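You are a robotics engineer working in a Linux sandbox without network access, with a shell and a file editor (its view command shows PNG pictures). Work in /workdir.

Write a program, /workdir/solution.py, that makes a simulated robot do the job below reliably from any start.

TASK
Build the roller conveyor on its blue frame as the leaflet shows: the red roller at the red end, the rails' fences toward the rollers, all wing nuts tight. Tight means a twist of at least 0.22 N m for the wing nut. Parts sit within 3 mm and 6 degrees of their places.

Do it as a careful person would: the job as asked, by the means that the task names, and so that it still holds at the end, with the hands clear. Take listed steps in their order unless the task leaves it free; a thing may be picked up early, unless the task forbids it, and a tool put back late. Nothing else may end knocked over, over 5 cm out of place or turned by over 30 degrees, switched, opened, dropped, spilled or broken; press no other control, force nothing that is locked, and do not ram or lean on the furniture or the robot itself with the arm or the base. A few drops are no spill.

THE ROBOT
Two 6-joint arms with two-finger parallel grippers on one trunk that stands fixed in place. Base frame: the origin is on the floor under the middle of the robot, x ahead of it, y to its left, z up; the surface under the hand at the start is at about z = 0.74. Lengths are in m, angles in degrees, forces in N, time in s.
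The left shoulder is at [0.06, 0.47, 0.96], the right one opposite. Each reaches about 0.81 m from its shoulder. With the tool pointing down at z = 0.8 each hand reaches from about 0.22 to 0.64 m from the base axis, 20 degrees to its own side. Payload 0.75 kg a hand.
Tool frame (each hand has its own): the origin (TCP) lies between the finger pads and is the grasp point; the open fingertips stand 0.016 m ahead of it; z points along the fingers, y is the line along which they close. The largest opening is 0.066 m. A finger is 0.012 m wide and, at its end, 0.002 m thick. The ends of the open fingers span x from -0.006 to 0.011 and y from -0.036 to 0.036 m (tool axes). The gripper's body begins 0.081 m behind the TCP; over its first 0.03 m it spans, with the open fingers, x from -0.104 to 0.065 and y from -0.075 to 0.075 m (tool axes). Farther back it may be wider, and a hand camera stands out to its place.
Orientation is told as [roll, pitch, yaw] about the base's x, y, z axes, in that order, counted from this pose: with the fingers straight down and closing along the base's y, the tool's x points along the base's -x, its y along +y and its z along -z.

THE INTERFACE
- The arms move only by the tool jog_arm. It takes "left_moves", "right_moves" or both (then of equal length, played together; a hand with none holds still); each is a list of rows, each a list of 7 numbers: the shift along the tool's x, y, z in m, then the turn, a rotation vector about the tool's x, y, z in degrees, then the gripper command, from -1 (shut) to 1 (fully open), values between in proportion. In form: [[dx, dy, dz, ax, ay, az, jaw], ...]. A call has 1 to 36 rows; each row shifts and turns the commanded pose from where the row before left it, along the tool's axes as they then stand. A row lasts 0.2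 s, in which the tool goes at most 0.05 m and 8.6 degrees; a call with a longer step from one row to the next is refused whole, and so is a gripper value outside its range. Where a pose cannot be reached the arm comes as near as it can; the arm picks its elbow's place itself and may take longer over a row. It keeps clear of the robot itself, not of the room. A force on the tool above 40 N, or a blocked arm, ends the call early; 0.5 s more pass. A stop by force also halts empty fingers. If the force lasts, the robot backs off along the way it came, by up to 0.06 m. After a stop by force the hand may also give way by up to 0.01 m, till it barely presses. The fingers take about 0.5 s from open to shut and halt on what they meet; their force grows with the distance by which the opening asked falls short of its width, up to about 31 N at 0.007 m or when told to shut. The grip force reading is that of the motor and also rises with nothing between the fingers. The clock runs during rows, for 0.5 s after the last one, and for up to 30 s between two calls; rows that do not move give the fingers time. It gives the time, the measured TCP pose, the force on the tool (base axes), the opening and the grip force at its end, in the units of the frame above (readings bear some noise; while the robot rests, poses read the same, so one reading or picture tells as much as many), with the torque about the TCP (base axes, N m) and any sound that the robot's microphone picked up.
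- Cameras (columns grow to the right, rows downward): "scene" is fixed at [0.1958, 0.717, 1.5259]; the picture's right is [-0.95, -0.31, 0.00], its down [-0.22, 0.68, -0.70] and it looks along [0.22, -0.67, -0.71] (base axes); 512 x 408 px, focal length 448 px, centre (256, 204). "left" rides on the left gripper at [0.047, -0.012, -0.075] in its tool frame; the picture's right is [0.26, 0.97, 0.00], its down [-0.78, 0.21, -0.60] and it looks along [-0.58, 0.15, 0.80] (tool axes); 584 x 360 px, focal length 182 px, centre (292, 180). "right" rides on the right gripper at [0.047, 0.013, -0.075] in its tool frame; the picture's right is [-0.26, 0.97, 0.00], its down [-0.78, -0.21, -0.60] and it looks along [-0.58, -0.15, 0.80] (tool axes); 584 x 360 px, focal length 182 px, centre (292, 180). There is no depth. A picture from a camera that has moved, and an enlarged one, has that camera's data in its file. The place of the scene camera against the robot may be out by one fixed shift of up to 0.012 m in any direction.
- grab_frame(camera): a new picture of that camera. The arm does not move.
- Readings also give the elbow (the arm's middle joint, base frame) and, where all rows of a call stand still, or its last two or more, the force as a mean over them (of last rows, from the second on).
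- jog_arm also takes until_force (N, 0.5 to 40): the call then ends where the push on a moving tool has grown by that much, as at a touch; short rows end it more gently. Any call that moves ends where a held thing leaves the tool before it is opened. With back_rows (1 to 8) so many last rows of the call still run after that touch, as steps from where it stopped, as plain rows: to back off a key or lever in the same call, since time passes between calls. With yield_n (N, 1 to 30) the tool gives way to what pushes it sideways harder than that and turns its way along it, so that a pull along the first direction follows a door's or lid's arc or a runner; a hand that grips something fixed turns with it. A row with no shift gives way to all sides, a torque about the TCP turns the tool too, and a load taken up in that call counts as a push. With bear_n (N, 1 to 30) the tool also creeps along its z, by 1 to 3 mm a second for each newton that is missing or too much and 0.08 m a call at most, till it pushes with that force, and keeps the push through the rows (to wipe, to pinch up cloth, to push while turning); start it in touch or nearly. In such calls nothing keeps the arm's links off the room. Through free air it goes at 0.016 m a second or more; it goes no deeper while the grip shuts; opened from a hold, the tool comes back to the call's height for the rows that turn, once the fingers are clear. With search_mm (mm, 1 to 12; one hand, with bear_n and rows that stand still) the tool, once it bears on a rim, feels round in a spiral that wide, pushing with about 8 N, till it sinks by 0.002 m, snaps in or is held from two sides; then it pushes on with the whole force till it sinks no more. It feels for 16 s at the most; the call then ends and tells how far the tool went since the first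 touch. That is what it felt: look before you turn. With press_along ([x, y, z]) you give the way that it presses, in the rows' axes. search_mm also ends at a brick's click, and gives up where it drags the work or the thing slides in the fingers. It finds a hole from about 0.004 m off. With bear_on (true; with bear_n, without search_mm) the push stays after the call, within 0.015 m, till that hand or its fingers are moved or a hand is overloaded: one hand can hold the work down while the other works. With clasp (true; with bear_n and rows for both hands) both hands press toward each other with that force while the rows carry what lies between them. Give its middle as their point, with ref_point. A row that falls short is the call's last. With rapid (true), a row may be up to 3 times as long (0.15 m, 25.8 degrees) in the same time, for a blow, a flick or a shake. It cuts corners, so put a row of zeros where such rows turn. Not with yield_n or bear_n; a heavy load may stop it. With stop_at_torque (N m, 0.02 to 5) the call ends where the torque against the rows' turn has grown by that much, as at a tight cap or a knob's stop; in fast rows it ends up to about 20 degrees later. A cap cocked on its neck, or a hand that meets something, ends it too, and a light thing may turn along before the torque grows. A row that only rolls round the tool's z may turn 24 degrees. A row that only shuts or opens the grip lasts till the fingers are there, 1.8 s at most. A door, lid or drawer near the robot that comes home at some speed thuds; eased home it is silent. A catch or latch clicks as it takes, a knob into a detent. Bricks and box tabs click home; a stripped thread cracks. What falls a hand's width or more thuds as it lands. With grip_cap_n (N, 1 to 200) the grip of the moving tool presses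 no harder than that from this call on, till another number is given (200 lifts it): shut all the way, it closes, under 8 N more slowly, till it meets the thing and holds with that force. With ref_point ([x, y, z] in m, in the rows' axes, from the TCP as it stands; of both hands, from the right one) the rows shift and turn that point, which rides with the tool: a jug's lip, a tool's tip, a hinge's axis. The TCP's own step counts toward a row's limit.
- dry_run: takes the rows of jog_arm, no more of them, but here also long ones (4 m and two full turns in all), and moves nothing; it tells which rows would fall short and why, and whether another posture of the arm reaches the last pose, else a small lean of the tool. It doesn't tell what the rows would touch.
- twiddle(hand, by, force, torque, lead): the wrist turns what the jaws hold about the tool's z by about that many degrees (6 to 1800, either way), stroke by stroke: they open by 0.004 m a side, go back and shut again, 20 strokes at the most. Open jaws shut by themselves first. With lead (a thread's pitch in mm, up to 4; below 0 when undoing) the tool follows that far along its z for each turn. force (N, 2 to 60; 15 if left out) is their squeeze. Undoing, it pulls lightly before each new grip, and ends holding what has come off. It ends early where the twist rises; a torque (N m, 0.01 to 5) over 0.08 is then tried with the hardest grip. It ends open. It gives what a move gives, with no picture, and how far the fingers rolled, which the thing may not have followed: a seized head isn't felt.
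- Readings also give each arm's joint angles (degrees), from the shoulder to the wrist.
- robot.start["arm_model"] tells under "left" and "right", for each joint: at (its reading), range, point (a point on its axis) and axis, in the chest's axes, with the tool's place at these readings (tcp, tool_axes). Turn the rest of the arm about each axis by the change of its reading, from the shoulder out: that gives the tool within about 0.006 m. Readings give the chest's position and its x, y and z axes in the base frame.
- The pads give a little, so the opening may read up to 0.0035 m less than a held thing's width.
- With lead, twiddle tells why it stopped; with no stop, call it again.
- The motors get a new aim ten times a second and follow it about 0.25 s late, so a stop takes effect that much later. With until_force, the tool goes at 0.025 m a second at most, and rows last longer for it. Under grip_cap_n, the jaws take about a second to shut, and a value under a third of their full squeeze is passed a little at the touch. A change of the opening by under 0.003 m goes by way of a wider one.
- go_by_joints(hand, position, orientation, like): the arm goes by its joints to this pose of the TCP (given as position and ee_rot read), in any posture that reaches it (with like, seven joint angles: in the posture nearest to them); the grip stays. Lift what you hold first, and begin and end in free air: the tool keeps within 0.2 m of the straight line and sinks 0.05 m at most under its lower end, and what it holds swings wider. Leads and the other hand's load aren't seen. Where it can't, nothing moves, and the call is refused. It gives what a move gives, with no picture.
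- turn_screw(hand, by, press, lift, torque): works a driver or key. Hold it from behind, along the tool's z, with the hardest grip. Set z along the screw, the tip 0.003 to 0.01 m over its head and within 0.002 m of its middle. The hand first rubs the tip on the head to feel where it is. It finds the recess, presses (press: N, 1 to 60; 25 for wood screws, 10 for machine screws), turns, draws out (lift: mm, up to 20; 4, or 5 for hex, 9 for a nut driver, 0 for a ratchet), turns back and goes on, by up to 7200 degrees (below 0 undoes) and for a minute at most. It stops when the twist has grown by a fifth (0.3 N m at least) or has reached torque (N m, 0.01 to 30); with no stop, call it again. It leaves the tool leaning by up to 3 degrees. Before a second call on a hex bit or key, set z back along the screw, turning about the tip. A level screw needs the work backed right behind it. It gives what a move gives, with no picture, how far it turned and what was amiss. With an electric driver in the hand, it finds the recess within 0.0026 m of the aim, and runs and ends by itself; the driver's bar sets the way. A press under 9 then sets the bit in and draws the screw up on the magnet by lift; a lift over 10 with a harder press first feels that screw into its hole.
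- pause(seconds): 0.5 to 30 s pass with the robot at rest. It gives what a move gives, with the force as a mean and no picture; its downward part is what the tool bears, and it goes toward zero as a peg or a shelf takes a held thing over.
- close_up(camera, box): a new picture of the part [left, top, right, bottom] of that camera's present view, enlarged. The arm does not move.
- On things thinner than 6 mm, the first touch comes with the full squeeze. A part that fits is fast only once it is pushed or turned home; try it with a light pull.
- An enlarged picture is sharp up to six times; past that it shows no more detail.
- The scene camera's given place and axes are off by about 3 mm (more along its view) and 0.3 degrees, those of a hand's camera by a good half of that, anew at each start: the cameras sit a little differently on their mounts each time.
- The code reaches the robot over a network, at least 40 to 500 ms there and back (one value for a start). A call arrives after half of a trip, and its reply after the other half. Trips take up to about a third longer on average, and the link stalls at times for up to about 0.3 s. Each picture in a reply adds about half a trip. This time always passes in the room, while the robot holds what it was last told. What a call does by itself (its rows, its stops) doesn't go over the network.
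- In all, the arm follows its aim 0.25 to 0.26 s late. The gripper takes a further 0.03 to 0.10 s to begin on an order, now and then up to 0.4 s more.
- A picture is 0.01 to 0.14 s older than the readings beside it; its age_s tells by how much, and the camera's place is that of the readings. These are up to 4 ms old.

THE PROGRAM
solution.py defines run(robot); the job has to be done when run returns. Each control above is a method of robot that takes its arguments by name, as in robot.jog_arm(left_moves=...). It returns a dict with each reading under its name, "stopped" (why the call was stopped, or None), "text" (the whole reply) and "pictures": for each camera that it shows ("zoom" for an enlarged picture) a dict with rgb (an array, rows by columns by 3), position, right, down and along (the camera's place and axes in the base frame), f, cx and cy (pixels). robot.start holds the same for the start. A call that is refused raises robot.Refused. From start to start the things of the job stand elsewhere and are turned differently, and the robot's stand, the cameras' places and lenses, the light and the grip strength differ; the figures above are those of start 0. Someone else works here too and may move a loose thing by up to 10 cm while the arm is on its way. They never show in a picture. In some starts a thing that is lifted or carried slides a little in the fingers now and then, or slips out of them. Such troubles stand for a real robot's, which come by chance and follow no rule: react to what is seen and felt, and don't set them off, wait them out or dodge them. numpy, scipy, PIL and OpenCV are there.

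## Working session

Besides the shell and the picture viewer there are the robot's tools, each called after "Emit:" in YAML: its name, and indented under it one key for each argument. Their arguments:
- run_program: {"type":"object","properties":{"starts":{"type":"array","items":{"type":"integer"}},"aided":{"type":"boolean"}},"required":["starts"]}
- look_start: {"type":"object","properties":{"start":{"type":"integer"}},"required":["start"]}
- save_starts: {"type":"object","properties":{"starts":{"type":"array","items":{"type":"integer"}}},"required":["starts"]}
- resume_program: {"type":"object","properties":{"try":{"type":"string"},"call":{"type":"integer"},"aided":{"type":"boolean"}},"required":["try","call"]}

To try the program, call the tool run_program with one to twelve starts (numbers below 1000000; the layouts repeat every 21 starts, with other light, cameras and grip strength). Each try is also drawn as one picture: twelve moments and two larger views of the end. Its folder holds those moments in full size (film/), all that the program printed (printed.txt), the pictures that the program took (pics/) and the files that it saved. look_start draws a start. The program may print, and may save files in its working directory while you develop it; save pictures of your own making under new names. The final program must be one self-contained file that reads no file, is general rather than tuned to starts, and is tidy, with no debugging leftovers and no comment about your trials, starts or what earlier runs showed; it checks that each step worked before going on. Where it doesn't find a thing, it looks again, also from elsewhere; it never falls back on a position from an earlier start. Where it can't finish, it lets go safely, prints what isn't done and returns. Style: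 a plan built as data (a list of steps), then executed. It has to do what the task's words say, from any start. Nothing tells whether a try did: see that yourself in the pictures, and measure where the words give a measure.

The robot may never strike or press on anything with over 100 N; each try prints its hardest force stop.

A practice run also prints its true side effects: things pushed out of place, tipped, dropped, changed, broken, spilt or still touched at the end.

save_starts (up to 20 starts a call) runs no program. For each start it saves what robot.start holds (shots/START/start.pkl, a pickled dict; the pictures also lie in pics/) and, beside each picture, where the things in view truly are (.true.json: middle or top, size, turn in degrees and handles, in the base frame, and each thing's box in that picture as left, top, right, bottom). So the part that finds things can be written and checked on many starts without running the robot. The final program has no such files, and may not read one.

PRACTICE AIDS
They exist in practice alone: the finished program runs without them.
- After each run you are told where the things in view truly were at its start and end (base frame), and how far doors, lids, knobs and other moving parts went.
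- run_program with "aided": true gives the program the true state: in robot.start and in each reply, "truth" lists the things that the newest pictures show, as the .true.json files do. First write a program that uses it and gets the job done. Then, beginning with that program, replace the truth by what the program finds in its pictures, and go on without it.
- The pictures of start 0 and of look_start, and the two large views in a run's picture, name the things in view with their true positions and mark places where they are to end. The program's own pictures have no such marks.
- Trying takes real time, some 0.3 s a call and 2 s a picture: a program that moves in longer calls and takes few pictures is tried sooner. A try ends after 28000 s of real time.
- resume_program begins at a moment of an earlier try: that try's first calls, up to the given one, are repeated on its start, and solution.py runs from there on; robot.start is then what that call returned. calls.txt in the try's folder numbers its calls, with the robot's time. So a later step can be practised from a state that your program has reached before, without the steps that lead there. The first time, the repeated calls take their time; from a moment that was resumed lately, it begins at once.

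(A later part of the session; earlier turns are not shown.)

View /tmp/a.png

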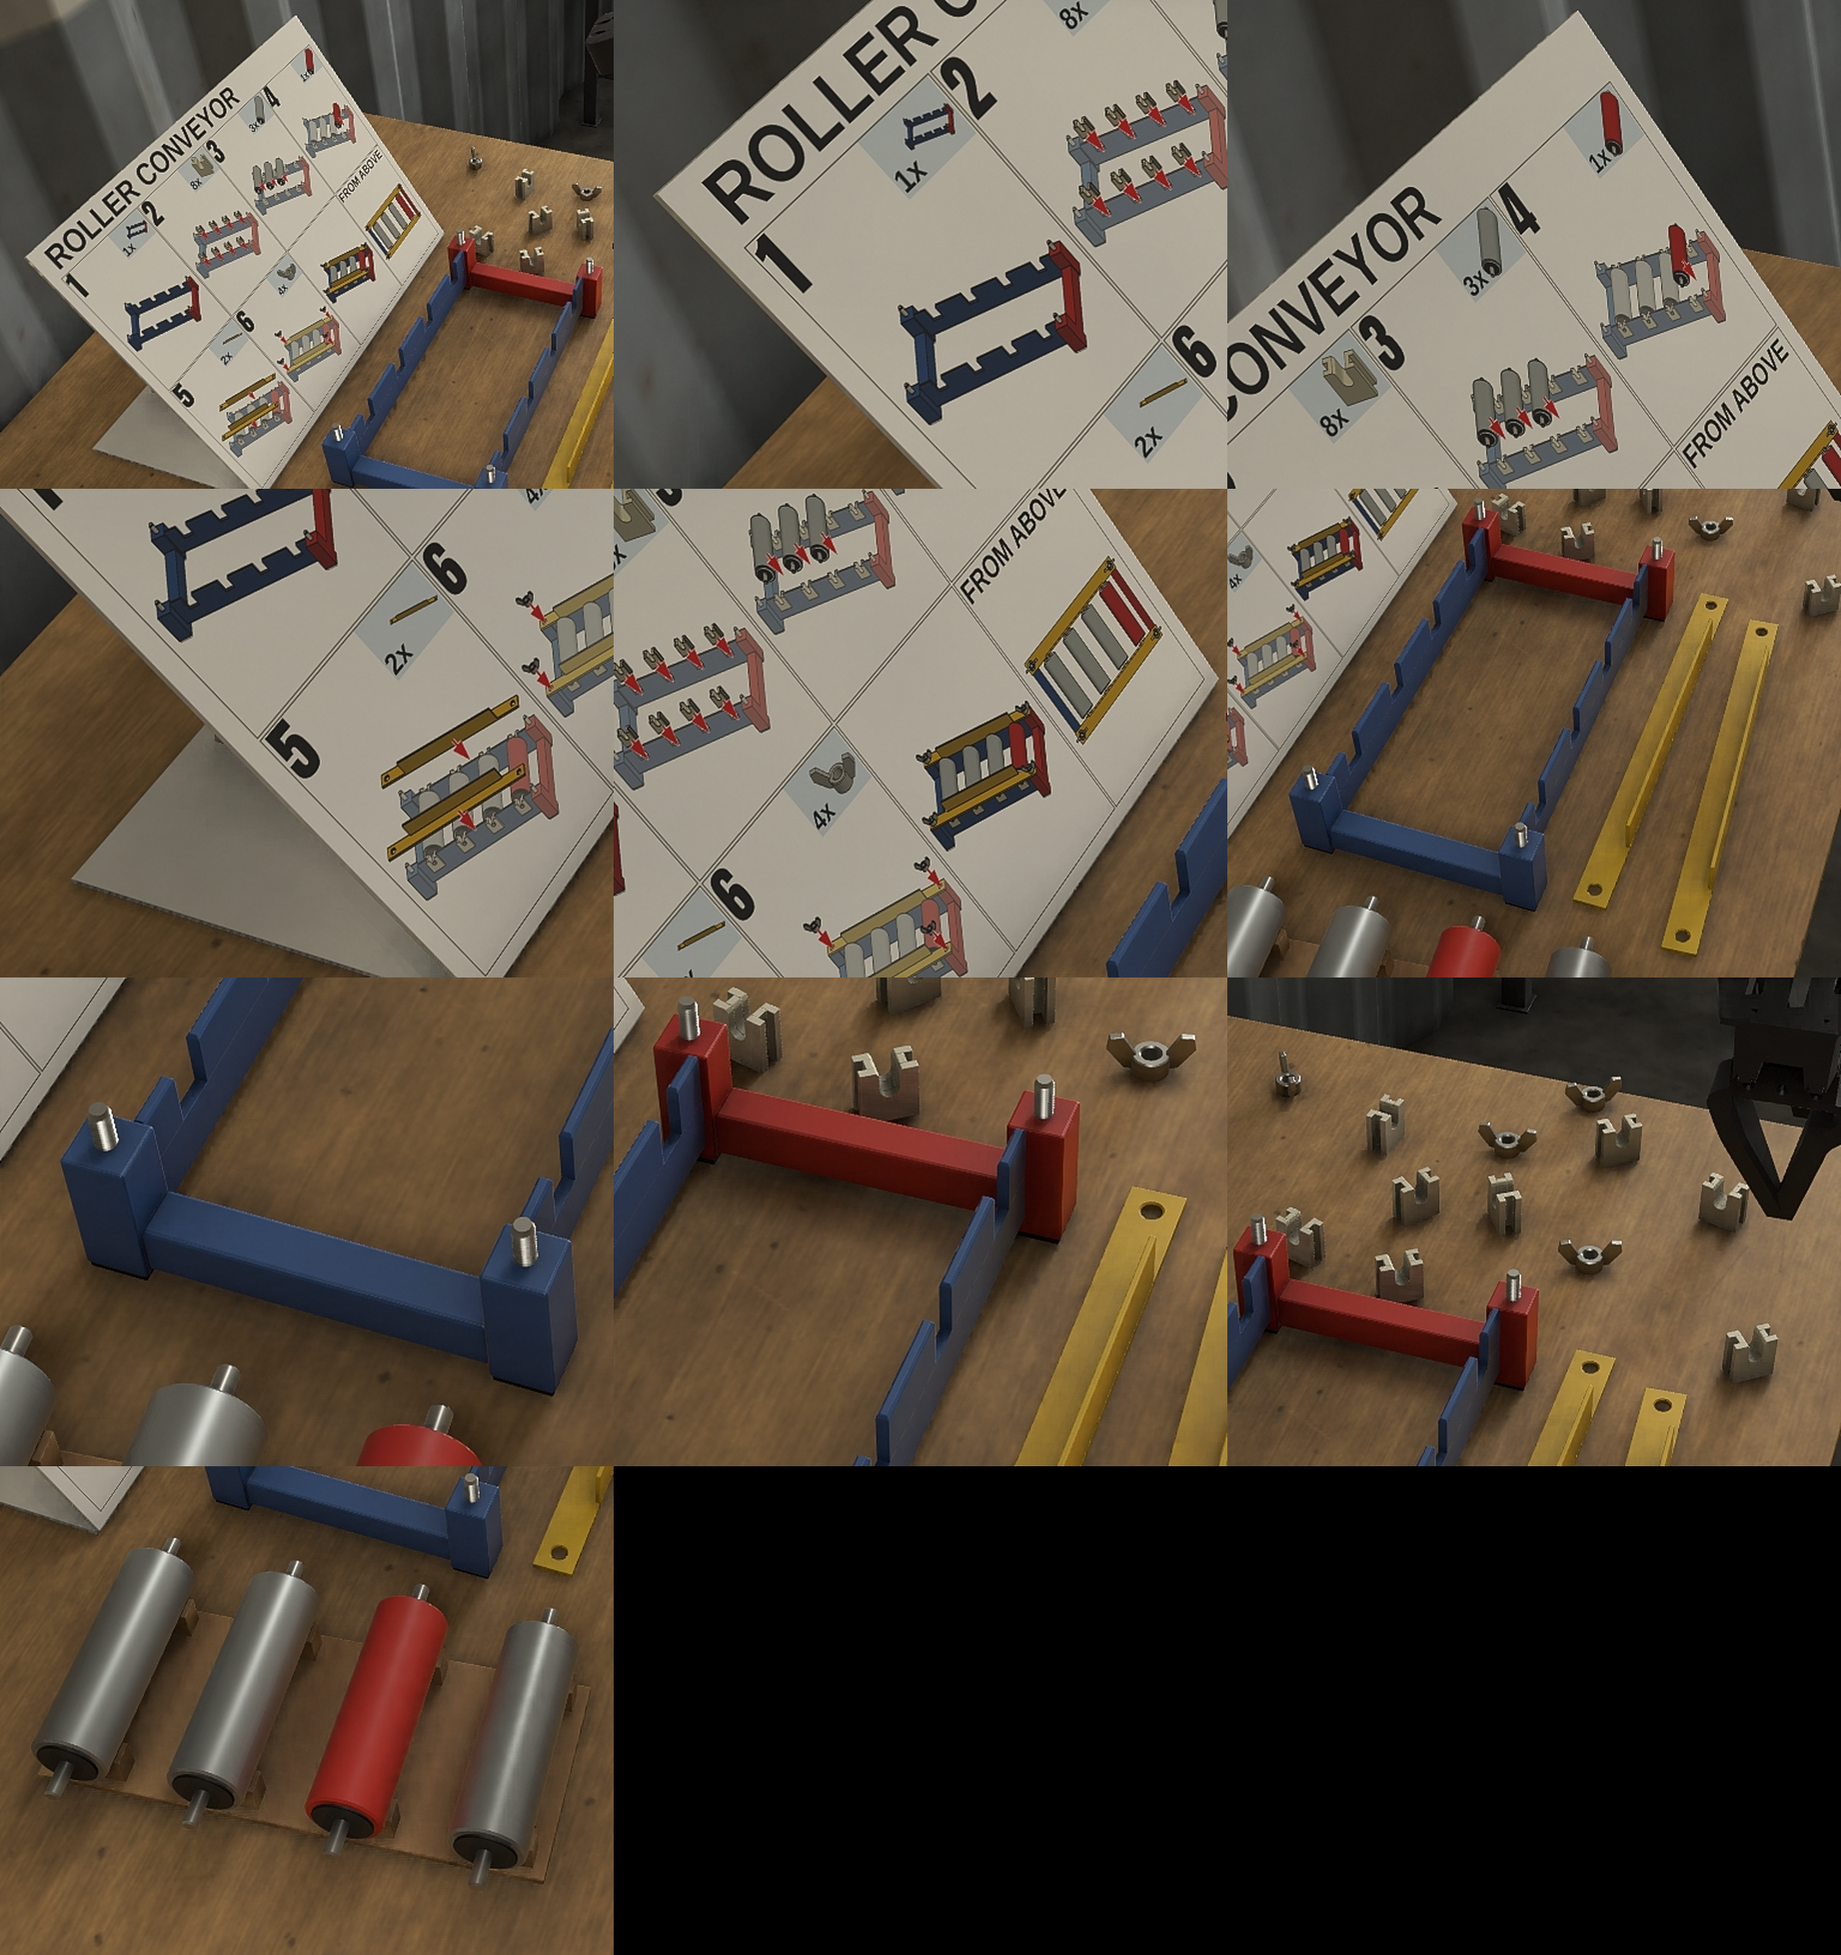

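View /tmp/b.png

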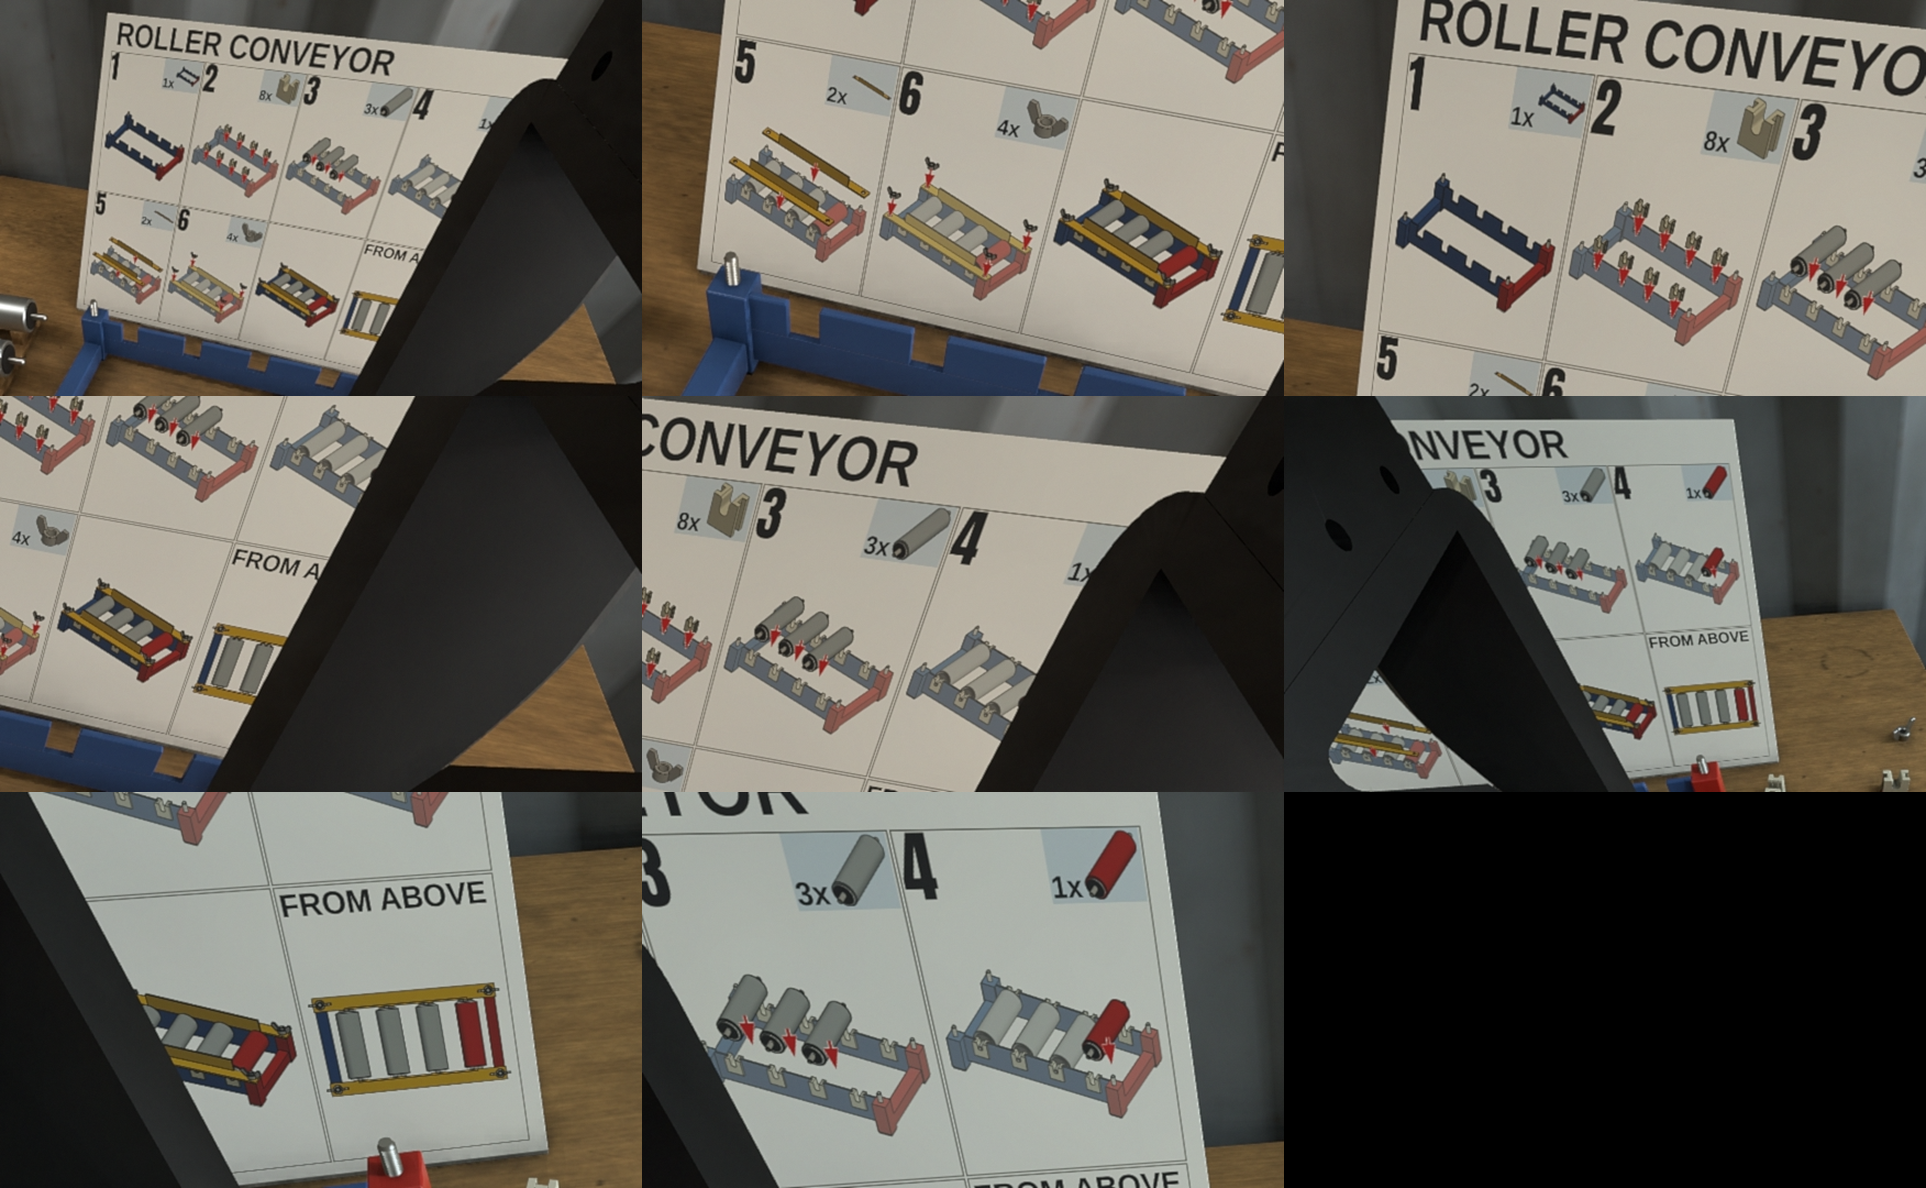

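```bash
cd /workdir; cat > stats.py <<'EOF'
import json,pickle,numpy as np
for s in range(20):
    T={}
    for c in ('scene','left','right'):
        for t in json.load(open(f'shots/{s}/pics/000_{c}.true.json'))['things']:
            T[(t['name'],tuple(t['centre']))]=t
    d=pickle.load(open(f'shots/{s}/start.pkl','rb'))
    names=set(k[0] for k in T)
    p=d['pictures']['scene']
    sm=np.array([t['centre'] for t in T.values() if t['name'] in('saddle bush','wing nut')])
    print(s,'cam',p['position'].round(2),p['f'],p['rgb'].shape[:2],'hf',d['pictures']['left']['f'],d['pictures']['right']['f'],'chest',d['chest position'],'sh',d['arm_model']['left']['point'][1], 'n',len(sm),sm.min(0),sm.max(0))
    print('    rails',[(t['centre'][:2],t['yaw']) for t in T.values() if t['name']=='guide rail'],'rol',[(t['name'][0],t['centre'][:2],t['yaw']) for t in T.values() if 'roller' in t['name']], names-{'saddle bush','wing nut','guide rail','steel roller','brake roller'}, set((t['name'][:3],tuple(t['size'])) for t in T.values()) if s<3 else '')
EOF
python3 stats.py
```

```text
0 cam [0.2  0.72 1.53] 448.4 (408, 512) hf 182.3 182.3 chest [0.0, -0.0002, 0.9601] sh [0.06, 0.47, 0.0] n 10 [ 0.305 -0.294  0.75 ] [ 0.588 -0.123  0.754]
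    rails [([0.391, 0.053], -90.0), ([0.333, 0.07], -86.0)] rol [('s', [0.365, 0.336], 6.0), ('s', [0.58, 0.359], 6.0), ('s', [0.509, 0.351], 6.0), ('b', [0.437, 0.343], 6.0)] set() {('sad', (0.026, 0.014, 0.028)), ('bra', (0.04, 0.156, 0.04)), ('ste', (0.04, 0.156, 0.04)), ('gui', (0.32, 0.024, 0.03)), ('win', (0.039, 0.017, 0.02))}
1 cam [ 0.16 -0.84  1.77] 560.5 (408, 512) hf 182.3 182.3 chest [0.0, 0.0002, 0.9598] sh [0.06, 0.47, 0.0] n 10 [ 0.308 -0.325  0.75 ] [ 0.702 -0.124  0.754]
    rails [([0.352, 0.059], -92.0), ([0.283, 0.073], -92.0)] rol [('s', [0.329, 0.433], -22.0), ('s', [0.53, 0.353], -22.0), ('s', [0.463, 0.379], -22.0), ('b', [0.396, 0.406], -22.0)] set() {('sad', (0.026, 0.014, 0.028)), ('bra', (0.04, 0.156, 0.04)), ('ste', (0.04, 0.156, 0.04)), ('gui', (0.32, 0.024, 0.03)), ('win', (0.039, 0.017, 0.02))}
2 cam [ 0.21 -0.43  1.64] 470.4 (408, 512) hf 182.3 182.3 chest [0.0002, 0.0, 0.96] sh [0.06, 0.47, 0.0] n 10 [ 0.286 -0.296  0.75 ] [ 0.655 -0.037  0.754]
    rails [([0.375, 0.094], -87.0), ([0.308, 0.091], -90.0)] rol [('s', [0.335, 0.355], -1.0), ('s', [0.551, 0.351], -1.0), ('s', [0.479, 0.352], -1.0), ('b', [0.407, 0.353], -1.0)] set() {('sad', (0.026, 0.014, 0.028)), ('bra', (0.04, 0.156, 0.04)), ('ste', (0.04, 0.156, 0.04)), ('gui', (0.32, 0.024, 0.03)), ('win', (0.039, 0.017, 0.02))}
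3 cam [ 0.2  -1.01  1.7 ] 560.5 (408, 512) hf 182.3 182.3 chest [0.0001, -0.0002, 0.9602] sh [0.06, 0.47, 0.0] n 10 [ 0.269 -0.327  0.75 ] [ 0.645 -0.082  0.754]
    rails [([0.376, 0.016], -96.0), ([0.297, 0.071], -90.0)] rol [('s', [0.305, 0.347], -4.0), ('s', [0.52, 0.33], -4.0), ('s', [0.449, 0.336], -4.0), ('b', [0.377, 0.341], -4.0)] set() 
4 cam [0.27 0.8  1.48] 429.8 (408, 512) hf 182.3 182.3 chest [-0.0001, -0.0, 0.9599] sh [0.06, 0.47, 0.0] n 10 [ 0.287 -0.33   0.75 ] [ 0.643 -0.113  0.754]
    rails [([0.379, 0.053], -89.0), ([0.327, 0.056], 90.0)] rol [('s', [0.392, 0.379], -2.0), ('s', [0.608, 0.371], -2.0), ('s', [0.536, 0.374], -2.0), ('b', [0.464, 0.376], -2.0)] set() 
5 cam [ 0.16 -0.74  1.54] 459.2 (408, 512) hf 182.3 182.3 chest [0.0, 0.0001, 0.9601] sh [0.06, 0.47, 0.0] n 10 [ 0.289 -0.391  0.75 ] [ 0.627 -0.239  0.754]
    rails [([0.368, -0.046], -87.0), ([0.293, -0.016], -90.0)] rol [('s', [0.384, 0.283], -2.0), ('s', [0.6, 0.274], -2.0), ('s', [0.528, 0.277], -2.0), ('b', [0.456, 0.28], -2.0)] set() 
6 cam [-0.02 -1.31  1.92] 560.5 (408, 512) hf 182.3 182.3 chest [-0.0, 0.0001, 0.9599] sh [0.06, 0.47, 0.0] n 10 [ 0.294 -0.415  0.75 ] [ 0.676 -0.267  0.754]
    rails [([0.363, -0.067], -89.0), ([0.295, -0.001], -92.0)] rol [('s', [0.416, 0.28], 13.0), ('s', [0.626, 0.33], 13.0), ('s', [0.556, 0.314], 13.0), ('b', [0.486, 0.297], 13.0)] set() 
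7 cam [-0.2  -0.83  1.67] 560.5 (408, 512) hf 182.3 182.3 chest [-0.0001, 0.0002, 0.96] sh [0.06, 0.47, 0.0] n 10 [ 0.334 -0.424  0.75 ] [ 0.742 -0.188  0.754]
    rails [([0.364, -0.102], -91.0), ([0.289, -0.004], -88.0)] rol [('s', [0.361, 0.231], 4.0), ('s', [0.576, 0.246], 4.0), ('s', [0.504, 0.241], 4.0), ('b', [0.432, 0.236], 4.0)] set() 
8 cam [ 0.07 -0.91  1.65] 560.5 (408, 512) hf 182.3 182.3 chest [-0.0001, 0.0002, 0.9599] sh [0.06, 0.47, 0.0] n 10 [ 0.295 -0.234  0.75 ] [0.586 0.136 0.754]
    rails [([0.326, 0.112], -89.0), ([0.257, 0.11], 90.0)] rol [('s', [0.282, 0.435], 4.0), ('s', [0.498, 0.449], 4.0), ('s', [0.426, 0.444], 4.0), ('b', [0.354, 0.439], 4.0)] set() 
9 cam [-0.39 -0.99  2.05] 560.5 (408, 512) hf 182.3 182.3 chest [0.0001, -0.0, 0.96] sh [0.06, 0.47, 0.0] n 10 [ 0.342 -0.402  0.75 ] [ 0.683 -0.229  0.754]
    rails [([0.378, -0.023], -86.0), ([0.304, -0.11], -90.0)] rol [('s', [0.317, 0.258], -2.0), ('s', [0.533, 0.252], -2.0), ('s', [0.461, 0.254], -2.0), ('b', [0.389, 0.256], -2.0)] set() 
10 cam [-0.1   0.58  1.98] 560.5 (408, 512) hf 182.3 182.3 chest [-0.0002, -0.0, 0.96] sh [0.06, 0.47, 0.0] n 10 [ 0.292 -0.406  0.75 ] [ 0.629 -0.073  0.754]
    rails [([0.36, -0.039], -93.0), ([0.294, -0.048], -89.0)] rol [('s', [0.378, 0.246], 22.0), ('s', [0.578, 0.328], 22.0), ('s', [0.511, 0.301], 22.0), ('b', [0.444, 0.274], 22.0)] set() 
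11 cam [ 0.31 -0.55  1.62] 454.0 (408, 512) hf 182.3 182.3 chest [-0.0, 0.0, 0.9601] sh [0.06, 0.47, 0.0] n 10 [ 0.352 -0.331  0.75 ] [0.679 0.026 0.754]
    rails [([0.377, 0.035], -94.0), ([0.309, -0.05], -94.0)] rol [('s', [0.391, 0.391], 8.0), ('s', [0.605, 0.42], 8.0), ('s', [0.534, 0.41], 8.0), ('b', [0.463, 0.4], 8.0)] set() 
12 cam [ 0.3  -0.85  1.42] 463.7 (408, 512) hf 182.3 182.3 chest [-0.0, 0.0, 0.9601] sh [0.06, 0.47, 0.0] n 10 [ 0.353 -0.423  0.75 ] [ 0.677 -0.22   0.754]
    rails [([0.421, -0.058], -85.0), ([0.345, -0.071], -92.0)] rol [('s', [0.476, 0.268], 12.0), ('s', [0.688, 0.312], 12.0), ('s', [0.617, 0.297], 12.0), ('b', [0.547, 0.283], 12.0)] set() 
13 cam [ 0.   -1.06  1.59] 560.5 (408, 512) hf 182.3 182.3 chest [0.0, -0.0001, 0.9601] sh [0.06, 0.47, 0.0] n 10 [ 0.292 -0.403  0.75 ] [ 0.644 -0.11   0.754]
    rails [([0.377, -0.008], -96.0), ([0.296, -0.054], -89.0)] rol [('s', [0.328, 0.258], -4.0), ('s', [0.543, 0.241], -4.0), ('s', [0.471, 0.247], -4.0), ('b', [0.4, 0.252], -4.0)] set() 
14 cam [-0.    0.54  1.96] 560.5 (408, 512) hf 182.3 182.3 chest [0.0002, 0.0001, 0.96] sh [0.06, 0.47, 0.0] n 10 [ 0.283 -0.378  0.75 ] [ 0.715 -0.223  0.754]
    rails [([0.385, -0.081], -88.0), ([0.302, -0.044], -84.0)] rol [('s', [0.381, 0.231], 8.0), ('s', [0.595, 0.262], 8.0), ('s', [0.524, 0.252], 8.0), ('b', [0.453, 0.241], 8.0)] set() 
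15 cam [0.09 1.08 1.57] 560.5 (408, 512) hf 182.3 182.3 chest [0.0001, -0.0001, 0.96] sh [0.06, 0.47, 0.0] n 10 [ 0.336 -0.428  0.75 ] [ 0.634 -0.124  0.754]
    rails [([0.369, 0.013], -93.0), ([0.295, -0.122], 89.0)] rol [('s', [0.404, 0.29], -1.0), ('s', [0.62, 0.288], -1.0), ('s', [0.548, 0.289], -1.0), ('b', [0.476, 0.29], -1.0)] set() 
16 cam [ 0.22 -0.68  1.39] 485.7 (408, 512) hf 182.3 182.3 chest [-0.0001, -0.0002, 0.9599] sh [0.06, 0.47, 0.0] n 11 [ 0.29  -0.287  0.75 ] [ 0.62  -0.093  0.754]
    rails [([0.365, 0.128], -93.0), ([0.298, 0.124], -93.0)] rol [('s', [0.378, 0.43], 6.0), ('s', [0.593, 0.451], 6.0), ('s', [0.522, 0.444], 6.0)] set() 
17 cam [0.03 0.74 1.98] 540.1 (408, 512) hf 182.3 182.3 chest [-0.0002, -0.0001, 0.9599] sh [0.06, 0.47, 0.0] n 10 [ 0.298 -0.272  0.75 ] [ 0.675 -0.107  0.754]
    rails [([0.362, 0.07], -89.0), ([0.289, 0.075], -86.0)] rol [('s', [0.322, 0.43], -2.0), ('s', [0.538, 0.421], -2.0), ('s', [0.466, 0.424], -2.0), ('b', [0.394, 0.427], -2.0)] set() 
18 cam [ 0.33 -0.73  1.37] 448.0 (408, 512) hf 182.3 182.3 chest [-0.0001, 0.0001, 0.9599] sh [0.06, 0.47, 0.0] n 10 [ 0.327 -0.337  0.75 ] [0.573 0.073 0.754]
    rails [([0.386, 0.057], -89.0), ([0.279, 0.154], -91.0)] rol [('s', [0.451, 0.361], 24.0), ('s', [0.649, 0.448], 24.0), ('s', [0.583, 0.419], 24.0), ('b', [0.517, 0.39], 24.0)] set() 
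19 cam [ 0.05 -0.93  1.65] 560.5 (408, 512) hf 182.3 182.3 chest [-0.0, 0.0, 0.96] sh [0.06, 0.47, 0.0] n 10 [ 0.343 -0.383  0.75 ] [ 0.635 -0.143  0.754]
    rails [([0.429, 0.064], -91.0), ([0.345, 0.03], -91.0)] rol [('s', [0.418, 0.325], 0.0), ('s', [0.634, 0.326], 0.0), ('s', [0.562, 0.325], 0.0), ('b', [0.49, 0.325], 0.0)] set() 
```

View /workdir/runs/003_start0/film.png

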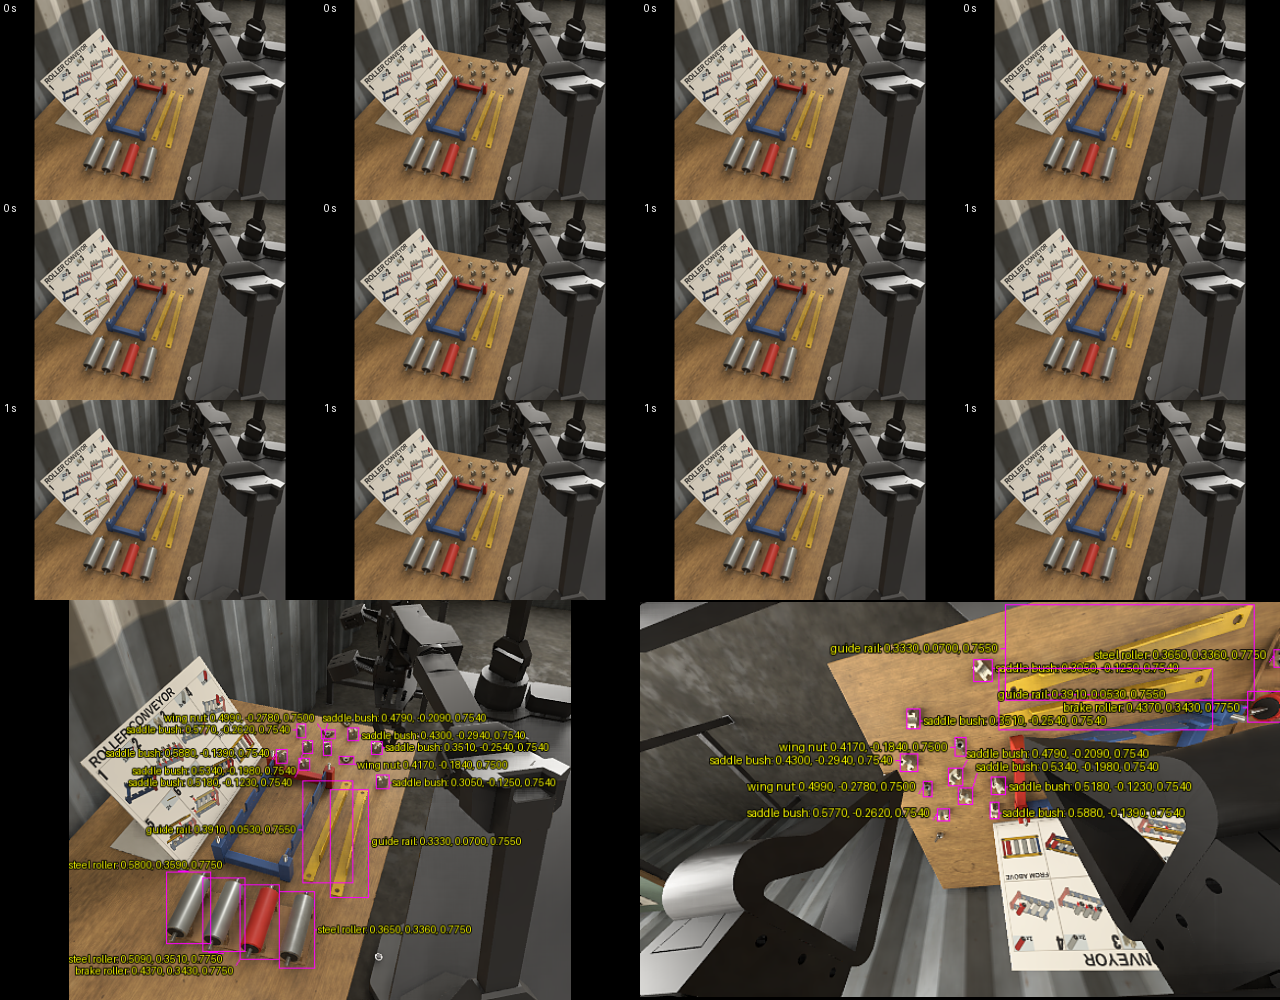

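```bash
cd /workdir; cat > solution.py <<'EOF'
import time, numpy as np, os, pickle
from scipy.spatial.transform import Rotation as Rot
R0=np.diag([-1.,1,-1])
def pose(r,h):
    T=np.eye(4);T[:3,:3]=Rot.from_euler('xyz',r[h+'_ee_rot'],degrees=True).as_matrix()@R0;T[:3,3]=r[h+'_position'];return T
def mk(p,e):
    T=np.eye(4);T[:3,:3]=Rot.from_euler('xyz',e,degrees=True).as_matrix()@R0;T[:3,3]=p;return T
def rows(A,B,jaw,step=0.03,ang=7):
    rv=Rot.from_matrix(A[:3,:3].T@B[:3,:3]).as_rotvec()
    d=B[:3,3]-A[:3,3]
    n=int(max(1,np.ceil(np.linalg.norm(d)/step),np.ceil(np.degrees(np.linalg.norm(rv))/ang)))
    out=[]
    for i in range(n):
        R=A[:3,:3]@Rot.from_rotvec(rv*i/n).as_matrix()
        out.append([*(R.T@d/n).tolist(),*np.degrees(rv/n).tolist(),jaw])
    return out
def run(robot):
    print(os.getcwd(), os.cpu_count())
    h='right'
    cmd=pose(robot.start,h)
    first=True
    seq=[([0.35,-0.2,0.95],[0,0,0]),([0.45,-0.2,0.9],[0,0,0]),([0.45,-0.2,0.9],[0,0,0])]
    for k in range(1,7): seq.append(([0.45+0.001*k,-0.2,0.9],[0,0,0]))
    for k in range(5,-1,-1): seq.append(([0.45+0.001*k,-0.2,0.9],[0,0,0]))
    for k in range(1,7): seq.append(([0.45,-0.2+0.001*k,0.9],[0,0,0]))
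    for k in range(5,-1,-1): seq.append(([0.45,-0.2+0.001*k,0.9],[0,0,0]))
    for k in range(1,7): seq.append(([0.45,-0.2,0.9+0.002*k],[0,0,0]))
    for k in range(5,-1,-1): seq.append(([0.45,-0.2,0.9+0.002*k],[0,0,0]))
    for k in range(1,5): seq.append(([0.45,-0.2,0.9],[0,0,k]))
    for k in range(3,-1,-1): seq.append(([0.45,-0.2,0.9],[0,0,k]))
    for p,e in seq:
        B=mk(p,e)
        t=time.time()
        r=robot.jog_arm(right_moves=rows(cmd,B,1))
        cmd=B
        if first: print(r['text'],r.keys(),r['pictures'].keys());first=False
        print(round(time.time()-t,2),r['clock'],np.round(p,4),e,((np.array(r[h+'_position'])-p)*1000).round(1),r[h+'_ee_rot'],r[h+'_joint angles'],r[h+'_ft_force'])
    t=time.time();r=robot.pause(seconds=3);print(time.time()-t,r['text'])
    t=time.time();r=robot.grab_frame(camera='right');print(time.time()-t,r['text'],r.keys())
    t=time.time();r=robot.grab_frame(camera='scene');print(time.time()-t,r['text'],r.keys())
    t=time.time();r=robot.close_up(camera='right',box=[200,100,400,220]);print(time.time()-t,r['text'],r.keys())
    t=time.time();r=robot.dry_run(right_moves=[[-0.5,0,0,0,0,0,1]]);print(time.time()-t,r['text'],r.keys())
EOF
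```

```text
(no output)
```

Emit:
run_program:
  starts: [0]
  aided: true

```text
start 0: the program ran to its end; ended at 40 s after 52 calls; force stops 0; side effects: none; picture: runs/004_start0/film.png
truly, at the start (base frame, m): saddle bush middle [0.43, -0.294, 0.754], turned 36.0 degrees; saddle bush middle [0.534, -0.198, 0.754], turned 50.0 degrees; saddle bush middle [0.479, -0.209, 0.754], turned 124.0 degrees; saddle bush middle [0.305, -0.125, 0.754], turned -143.0 degrees; saddle bush middle [0.518, -0.123, 0.754], turned -145.0 degrees; saddle bush middle [0.577, -0.262, 0.754], turned 82.0 degrees; saddle bush middle [0.351, -0.254, 0.754], turned 166.0 degrees; saddle bush middle [0.588, -0.139, 0.754], turned -17.0 degrees; steel roller middle [0.365, 0.336, 0.775], turned 6.0 degrees; steel roller middle [0.58, 0.359, 0.775], turned 6.0 degrees; steel roller middle [0.509, 0.351, 0.775], turned 6.0 degrees; brake roller middle [0.437, 0.343, 0.775], turned 6.0 degrees; guide rail middle [0.391, 0.053, 0.755], turned -90.0 degrees; guide rail middle [0.333, 0.07, 0.755], turned -86.0 degrees; wing nut middle [0.417, -0.184, 0.75], turned -162.0 degrees; wing nut middle [0.499, -0.278, 0.75], turned 4.0 degrees
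truly, at the end (base frame, m): saddle bush middle [0.43, -0.294, 0.754], turned 36.0 degrees; saddle bush middle [0.534, -0.198, 0.754], turned 50.0 degrees; saddle bush middle [0.479, -0.209, 0.754], turned 124.0 degrees; saddle bush middle [0.305, -0.125, 0.754], turned -143.0 degrees; saddle bush middle [0.518, -0.123, 0.754], turned -145.0 degrees; saddle bush middle [0.577, -0.262, 0.754], turned 82.0 degrees; saddle bush middle [0.351, -0.254, 0.754], turned 166.0 degrees; saddle bush middle [0.588, -0.139, 0.754], turned -17.0 degrees; steel roller middle [0.365, 0.336, 0.775], turned 6.0 degrees; steel roller middle [0.58, 0.359, 0.775], turned 6.0 degrees; steel roller middle [0.509, 0.351, 0.775], turned 6.0 degrees; brake roller middle [0.437, 0.343, 0.775], turned 6.0 degrees; guide rail middle [0.391, 0.053, 0.755], turned -90.0 degrees; guide rail middle [0.333, 0.07, 0.755], turned -86.0 degrees; wing nut middle [0.417, -0.184, 0.75], turned -162.0 degrees; wing nut middle [0.499, -0.278, 0.75], turned 4.0 degrees
 0.45 -0.2   0.9 ] [0, 0, 0] [1.2 2.5 1.4] [0.2, -0.1, 0.1] [34.8, 27.7, 0.0, 81.1, 0.1, 71.1, 34.6] [4.3, 2.6, 1.8]
0.28 31.1 [ 0.45 -0.2   0.9 ] [0, 0, 1] [1.  2.8 1.3] [0.3, 0.0, 0.7] [34.8, 27.7, 0.0, 81.1, 0.3, 71.0, 34.0] [2.6, 4.2, 1.9]
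0.28 31.9 [ 0.45 -0.2   0.9 ] [0, 0, 2] [0.4 3.  0.7] [0.4, 0.1, 1.8] [34.8, 27.7, 0.0, 81.2, 0.4, 70.9, 32.8] [3.4, 3.6, 1.5]
0.46 32.6 [ 0.45 -0.2   0.9 ] [0, 0, 3] [0.2 3.1 0.6] [0.4, 0.1, 2.8] [34.8, 27.7, 0.0, 81.2, 0.5, 70.9, 31.8] [3.5, 2.8, 0.9]
0.29 33.4 [ 0.45 -0.2   0.9 ] [0, 0, 4] [0.3 2.  0.5] [0.2, 0.2, 3.5] [34.8, 27.7, 0.0, 81.3, 0.3, 71.1, 31.1] [2.3, 2.0, 0.0]
0.29 34.1 [ 0.45 -0.2   0.9 ] [0, 0, 3] [0.1 2.1 0.4] [0.3, 0.2, 3.5] [34.8, 27.7, 0.0, 81.3, 0.4, 71.1, 31.1] [3.4, 2.7, 0.6]
0.3 34.9 [ 0.45 -0.2   0.9 ] [0, 0, 2] [ 0.3  2.2 -1. ] [0.4, 0.1, 2.5] [34.8, 27.7, 0.0, 81.6, 0.4, 70.6, 32.1] [5.1, 4.1, 0.7]
0.29 35.6 [ 0.45 -0.2   0.9 ] [0, 0, 1] [-1.2  1.4 -1.1] [0.2, 0.5, 1.5] [34.7, 27.7, 0.0, 81.6, 0.5, 71.0, 33.0] [-2.4, -0.7, -0.7]
0.31 36.4 [ 0.45 -0.2   0.9 ] [0, 0, 0] [-1.1  1.5 -1.1] [0.2, 0.4, 0.5] [34.7, 27.7, 0.0, 81.6, 0.5, 70.9, 34.1] [1.0, 2.0, -0.6]
1.1704752445220947 clock: 39.9
left_position: [0.2803, 0.0716, 1.0533]
left_ee_rot: [1.2, 0.5, -0.2]
left_ft_force: [0.6, -1.3, 0.0]
left_mean force: [0.33, -0.71, 0.25]
left_moment: [0.0, 0.05, 0.0]
left_opening: 0.0657
left_finger_force: 0.1
left_joint angles: [61.1, 20.7, 0.0, 62.9, -0.2, 97.7, 60.8]
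left_elbow: [0.1403, 0.3263, 1.2217]
right_position: [0.4489, -0.1987, 0.8989]
right_ee_rot: [0.2, 0.4, 0.4]
right_ft_force: [2.1, 1.5, 1.2]
right_mean force: [1.75, 1.03, 0.16]
right_moment: [-0.04, 0.05, 0.07]
right_opening: 0.0661
right_finger_force: 0.0
right_joint angles: [34.7, 27.7, 0.0, 81.6, 0.5, 70.9, 34.1]
right_elbow: [0.2169, -0.361, 1.1965]
chest position: [0.0, -0.0002, 0.9601]
chest axes: [[1.0, 0.0, 0.0], [0.0, 1.0, 0.0], [0.0, 0.0, 1.0]]
0.6050245761871338 taken dict_keys(['stopped', 'text', 'taken', 'truth', 'pictures'])
0.4084022045135498 taken dict_keys(['stopped', 'text', 'taken', 'truth', 'pictures'])
0.3549482822418213 2.92 times; it has an f, cx and cy of its own dict_keys(['stopped', 'text', '2.92 times; it has an f, cx and cy of its own', 'truth', 'pictures'])
0.13259124755859375 right hand would fall short: row 1 (row 1: the arm is stretched; short by 0.367 m and 0.0 degrees; no clear posture reaches the last pose from here) dict_keys(['stopped', 'text', 'right hand would fall short', 'truth', 'pictures'])
```

```bash
cd /workdir; head -62 runs/004_start0/printed.txt | grep -v '^left' | cut -c1-420; ls runs/004_start0/pics
```

```text
/workdir/runs/004_start0 2
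clock: 1.4
right_position: [0.3508, -0.1985, 0.9489]
right_ee_rot: [-0.2, 0.2, -0.1]
right_ft_force: [5.2, 4.9, 0.9]
right_moment: [-0.02, 0.0, -0.08]
right_opening: 0.0661
right_finger_force: 0.1
right_joint angles: [43.0, 10.8, 0.0, 97.7, 0.0, 71.8, 43.0]
right_elbow: [0.1445, -0.3906, 1.2431]
right joints allow a turn about the tool's z of: [130.0, -210.0]
chest position: [0.0, -0.0002, 0.9601]
chest axes: [[1.0, 0.0, 0.0], [0.0, 1.0, 0.0], [0.0, 0.0, 1.0]] dict_keys(['stopped', 'text', 'clock', 'left_position', 'left_ee_rot', 'left_ft_force', 'left_moment', 'left_opening', 'left_finger_force', 'left_joint angles', 'left_elbow', 'right_position', 'right_ee_rot', 'right_ft_force', 'right_moment', 'right_opening', 'right_finger_force', 'right_joint angles', 'right_elbow', "right joints allow a turn about the 
0.92 1.4 [ 0.35 -0.2   0.95] [0, 0, 0] [ 0.8  1.5 -1.1] [-0.2, 0.2, -0.1] [43.0, 10.8, 0.0, 97.7, 0.0, 71.8, 43.0] [5.2, 4.9, 0.9]
0.72 2.7 [ 0.45 -0.2   0.9 ] [0, 0, 0] [-2.8 -0.8  0.2] [-0.1, 0.2, 0.0] [34.8, 27.1, 0.0, 82.4, 0.1, 70.7, 34.7] [-8.1, -4.7, 0.7]
0.32 3.4 [ 0.45 -0.2   0.9 ] [0, 0, 0] [-2.  -0.2  0.4] [0.0, 0.1, 0.0] [34.8, 27.2, 0.0, 82.2, 0.1, 70.8, 34.7] [-8.3, -5.7, -0.6]
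0.31 4.2 [ 0.451 -0.2    0.9  ] [0, 0, 0] [-2.7  0.   0.8] [0.0, 0.1, 0.1] [34.8, 27.2, 0.0, 82.0, 0.1, 70.9, 34.7] [-8.6, -5.3, -0.6]
0.33 4.9 [ 0.452 -0.2    0.9  ] [0, 0, 0] [-2.6  0.6  1. ] [0.0, 0.1, 0.1] [34.8, 27.4, 0.0, 81.6, 0.1, 71.0, 34.6] [-8.2, -5.9, 0.0]
0.51 5.7 [ 0.453 -0.2    0.9  ] [0, 0, 0] [-2.6  1.   1.4] [0.0, 0.1, 0.2] [34.7, 27.6, 0.0, 81.3, 0.1, 71.2, 34.5] [-8.3, -4.3, -1.1]
0.75 6.5 [ 0.454 -0.2    0.9  ] [0, 0, 0] [-3.2  1.1  1. ] [0.0, 0.1, 0.2] [34.7, 27.7, 0.0, 81.2, 0.1, 71.3, 34.5] [-9.3, -4.8, -0.7]
0.44 7.3 [ 0.455 -0.2    0.9  ] [0, 0, 0] [-3.6  1.4  1. ] [0.0, 0.1, 0.1] [34.7, 27.8, 0.0, 80.9, 0.1, 71.4, 34.5] [-8.6, -5.0, -1.2]
0.44 8.0 [ 0.456 -0.2    0.9  ] [0, 0, 0] [-3.2  0.7  0.9] [0.0, 0.2, 0.1] [34.5, 28.0, 0.0, 80.7, 0.1, 71.5, 34.3] [-8.2, -5.0, 0.0]
0.45 8.8 [ 0.455 -0.2    0.9  ] [0, 0, 0] [-2.1  0.8  1. ] [0.0, 0.2, 0.1] [34.5, 28.0, 0.0, 80.6, 0.1, 71.5, 34.3] [-8.4, -5.4, -0.1]
0.45 9.5 [ 0.454 -0.2    0.9  ] [0, 0, 0] [-1.   0.8  1. ] [0.0, 0.2, 0.1] [34.5, 28.0, 0.0, 80.6, 0.1, 71.5, 34.3] [-1.8, -1.1, 0.4]
0.35 10.3 [ 0.453 -0.2    0.9  ] [0, 0, 0] [0.1 0.8 1. ] [0.0, 0.1, 0.1] [34.5, 28.1, 0.0, 80.6, 0.1, 71.5, 34.3] [-2.2, -0.6, 0.1]
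0.36 11.0 [ 0.452 -0.2    0.9  ] [0, 0, 0] [1.3 1.  0.5] [0.1, 0.1, 0.1] [34.5, 28.1, 0.0, 80.7, 0.1, 71.3, 34.3] [4.3, 3.0, 1.7]
0.49 11.8 [ 0.451 -0.2    0.9  ] [0, 0, 0] [ 2.   0.4 -0.5] [0.0, 0.1, 0.1] [34.5, 28.1, 0.0, 80.9, 0.1, 71.1, 34.3] [4.4, 3.4, 0.7]
0.31 12.5 [ 0.45 -0.2   0.9 ] [0, 0, 0] [ 2.2  0.1 -1.6] [0.0, 0.2, 0.1] [34.5, 28.1, 0.0, 81.1, 0.1, 71.0, 34.3] [5.5, 2.3, 0.4]
0.34 13.2 [ 0.45  -0.199  0.9  ] [0, 0, 0] [ 2.1 -0.9 -1.7] [0.0, 0.2, 0.1] [34.5, 28.0, 0.0, 81.2, 0.1, 71.0, 34.3] [4.2, 1.1, 0.5]
0.29 14.0 [ 0.45  -0.198  0.9  ] [0, 0, 0] [ 1.8 -1.4 -1.7] [0.0, 0.2, 0.2] [34.6, 28.0, 0.0, 81.2, 0.1, 71.0, 34.3] [3.0, 0.9, -0.2]
0.29 14.7 [ 0.45  -0.197  0.9  ] [0, 0, 0] [ 1.4 -2.5 -1.7] [0.0, 0.2, 0.2] [34.6, 28.0, 0.0, 81.2, 0.1, 71.0, 34.3] [0.0, -0.9, -1.8]
0.3 15.5 [ 0.45  -0.196  0.9  ] [0, 0, 0] [ 0.8 -2.2 -1.6] [-0.1, 0.3, 0.2] [34.8, 28.0, 0.0, 81.2, 0.1, 71.1, 34.5] [-1.8, -2.5, -0.5]
0.43 16.2 [ 0.45  -0.195  0.9  ] [0, 0, 0] [-0.3 -3.  -1.4] [-0.2, 0.4, 0.2] [34.9, 28.0, 0.0, 81.1, 0.1, 71.4, 34.6] [-5.8, -4.9, -0.4]
0.57 17.0 [ 0.45  -0.194  0.9  ] [0, 0, 0] [-0.7 -3.4 -1.2] [-0.2, 0.4, 0.2] [35.0, 28.0, 0.0, 81.1, 0.1, 71.4, 34.7] [-6.0, -4.5, -1.8]
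0.28 17.7 [ 0.45  -0.195  0.9  ] [0, 0, 0] [-0.7 -2.2 -1.2] [-0.2, 0.4, 0.2] [35.0, 28.0, 0.0, 81.1, 0.1, 71.4, 34.7] [-4.3, -3.1, -0.7]
0.27 18.5 [ 0.45  -0.196  0.9  ] [0, 0, 0] [-0.6 -1.1 -1.1] [-0.2, 0.4, 0.2] [35.0, 28.1, 0.0, 81.0, 0.1, 71.4, 34.7] [-3.3, -2.6, 0.2]
0.31 19.2 [ 0.45  -0.197  0.9  ] [0, 0, 0] [-0.4  0.1 -1.1] [-0.1, 0.3, 0.2] [35.0, 28.1, 0.0, 81.0, 0.1, 71.3, 34.7] [1.0, 0.3, 0.4]
0.29 20.0 [ 0.45  -0.198  0.9  ] [0, 0, 0] [-0.4  1.1 -1.1] [-0.1, 0.3, 0.2] [35.0, 28.1, 0.0, 81.0, 0.1, 71.3, 34.7] [0.7, 0.6, 0.3]
0.42 20.7 [ 0.45  -0.199  0.9  ] [0, 0, 0] [ 0.   2.3 -1.2] [0.0, 0.2, 0.2] [35.0, 28.1, 0.0, 81.0, 0.1, 71.2, 34.7] [4.7, 4.5, 0.9]
0.42 21.4 [ 0.45 -0.2   0.9 ] [0, 0, 0] [-0.1  3.1 -1.4] [0.0, 0.2, 0.2] [35.0, 28.0, 0.0, 81.1, 0.1, 71.1, 34.7] [4.8, 3.6, 0.8]
0.53 22.2 [ 0.45  -0.2    0.902] [0, 0, 0] [ 0.2  2.4 -3.4] [-0.1, 0.3, 0.1] [34.8, 28.0, 0.0, 81.1, 0.1, 71.2, 34.6] [3.8, 4.7, -0.2]
0.29 22.9 [ 0.45  -0.2    0.904] [0, 0, 0] [-0.5  1.4 -5.2] [-0.3, 0.6, 0.1] [34.8, 28.0, 0.0, 81.1, 0.1, 71.5, 34.6] [2.9, 4.3, -2.2]
0.29 23.7 [ 0.45  -0.2    0.906] [0, 0, 0] [-1.6  0.8 -7.2] [-0.5, 0.8, 0.1] [34.8, 28.0, 0.0, 81.1, 0.1, 71.9, 34.6] [1.8, 1.5, -2.6]
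0.28 24.4 [ 0.45  -0.2    0.908] [0, 0, 0] [-2.   0.5 -9.1] [-0.5, 1.0, 0.1] [34.8, 28.0, 0.0, 81.1, 0.1, 72.0, 34.6] [3.7, 2.9, -3.5]
0.29 25.2 [ 0.45 -0.2   0.91] [0, 0, 0] [ -2.7  -0.1 -10.4] [-0.7, 1.2, 0.1] [34.8, 27.9, 0.0, 81.1, 0.1, 72.3, 34.6] [3.1, 1.5, -3.3]
0.48 25.9 [ 0.45  -0.2    0.912] [0, 0, 0] [ -3.6  -0.9 -10.8] [-0.8, 1.3, 0.1] [34.8, 27.8, 0.0, 81.1, 0.1, 72.7, 34.6] [0.7, 0.4, -4.7]
0.44 26.7 [ 0.45 -0.2   0.91] [0, 0, 0] [-3.4 -0.8 -8.6] [-0.7, 1.3, 0.1] [34.8, 27.8, 0.0, 81.1, 0.1, 72.7, 34.6] [1.3, 1.2, -3.1]
0.45 27.4 [ 0.45  -0.2    0.908] [0, 0, 0] [-2.5 -0.1 -6.6] [-0.6, 1.1, 0.1] [34.8, 27.7, 0.0, 81.1, 0.1, 72.4, 34.6] [0.7, 0.5, -2.8]
0.3 28.2 [ 0.45  -0.2    0.906] [0, 0, 0] [-1.8  0.6 -4.6] [-0.4, 0.8, 0.1] [34.8, 27.7, 0.0, 81.0, 0.1, 72.1, 34.6] [2.9, 2.9, -1.3]
0.35 28.9 [ 0.45  -0.2    0.904] [0, 0, 0] [-0.5  1.3 -2.4] [-0.2, 0.4, 0.1] [34.8, 27.7, 0.0, 81.0, 0.1, 71.7, 34.6] [3.0, 4.0, -0.5]
0.42 29.7 [ 0.45  -0.2    0.902] [0, 0, 0] [ 0.4  2.  -0.4] [0.0, 0.1, 0.1] [34.8, 27.7, 0.0, 81.1, 0.1, 71.3, 34.6] [5.4, 4.1, 1.3]
0.28 30.4 [ 0.45 -0.2   0.9 ] [0, 0, 0] [1.2 2.5 1.4] [0.2, -0.1, 0.1] [34.8, 27.7, 0.0, 81.1, 0.1, 71.1, 34.6] [4.3, 2.6, 1.8]
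0.28 31.1 [ 0.45 -0.2   0.9 ] [0, 0, 1] [1.  2.8 1.3] [0.3, 0.0, 0.7] [34.8, 27.7, 0.0, 81.1, 0.3, 71.0, 34.0] [2.6, 4.2, 1.9]
0.28 31.9 [ 0.45 -0.2   0.9 ] [0, 0, 2] [0.4 3.  0.7] [0.4, 0.1, 1.8] [34.8, 27.7, 0.0, 81.2, 0.4, 70.9, 32.8] [3.4, 3.6, 1.5]
000_left.json
000_left.png
000_right.json
000_right.png
000_scene.json
000_scene.png
056_right.json
056_right.png
057_scene.json
057_scene.png
058_zoom.json
058_zoom.png
```

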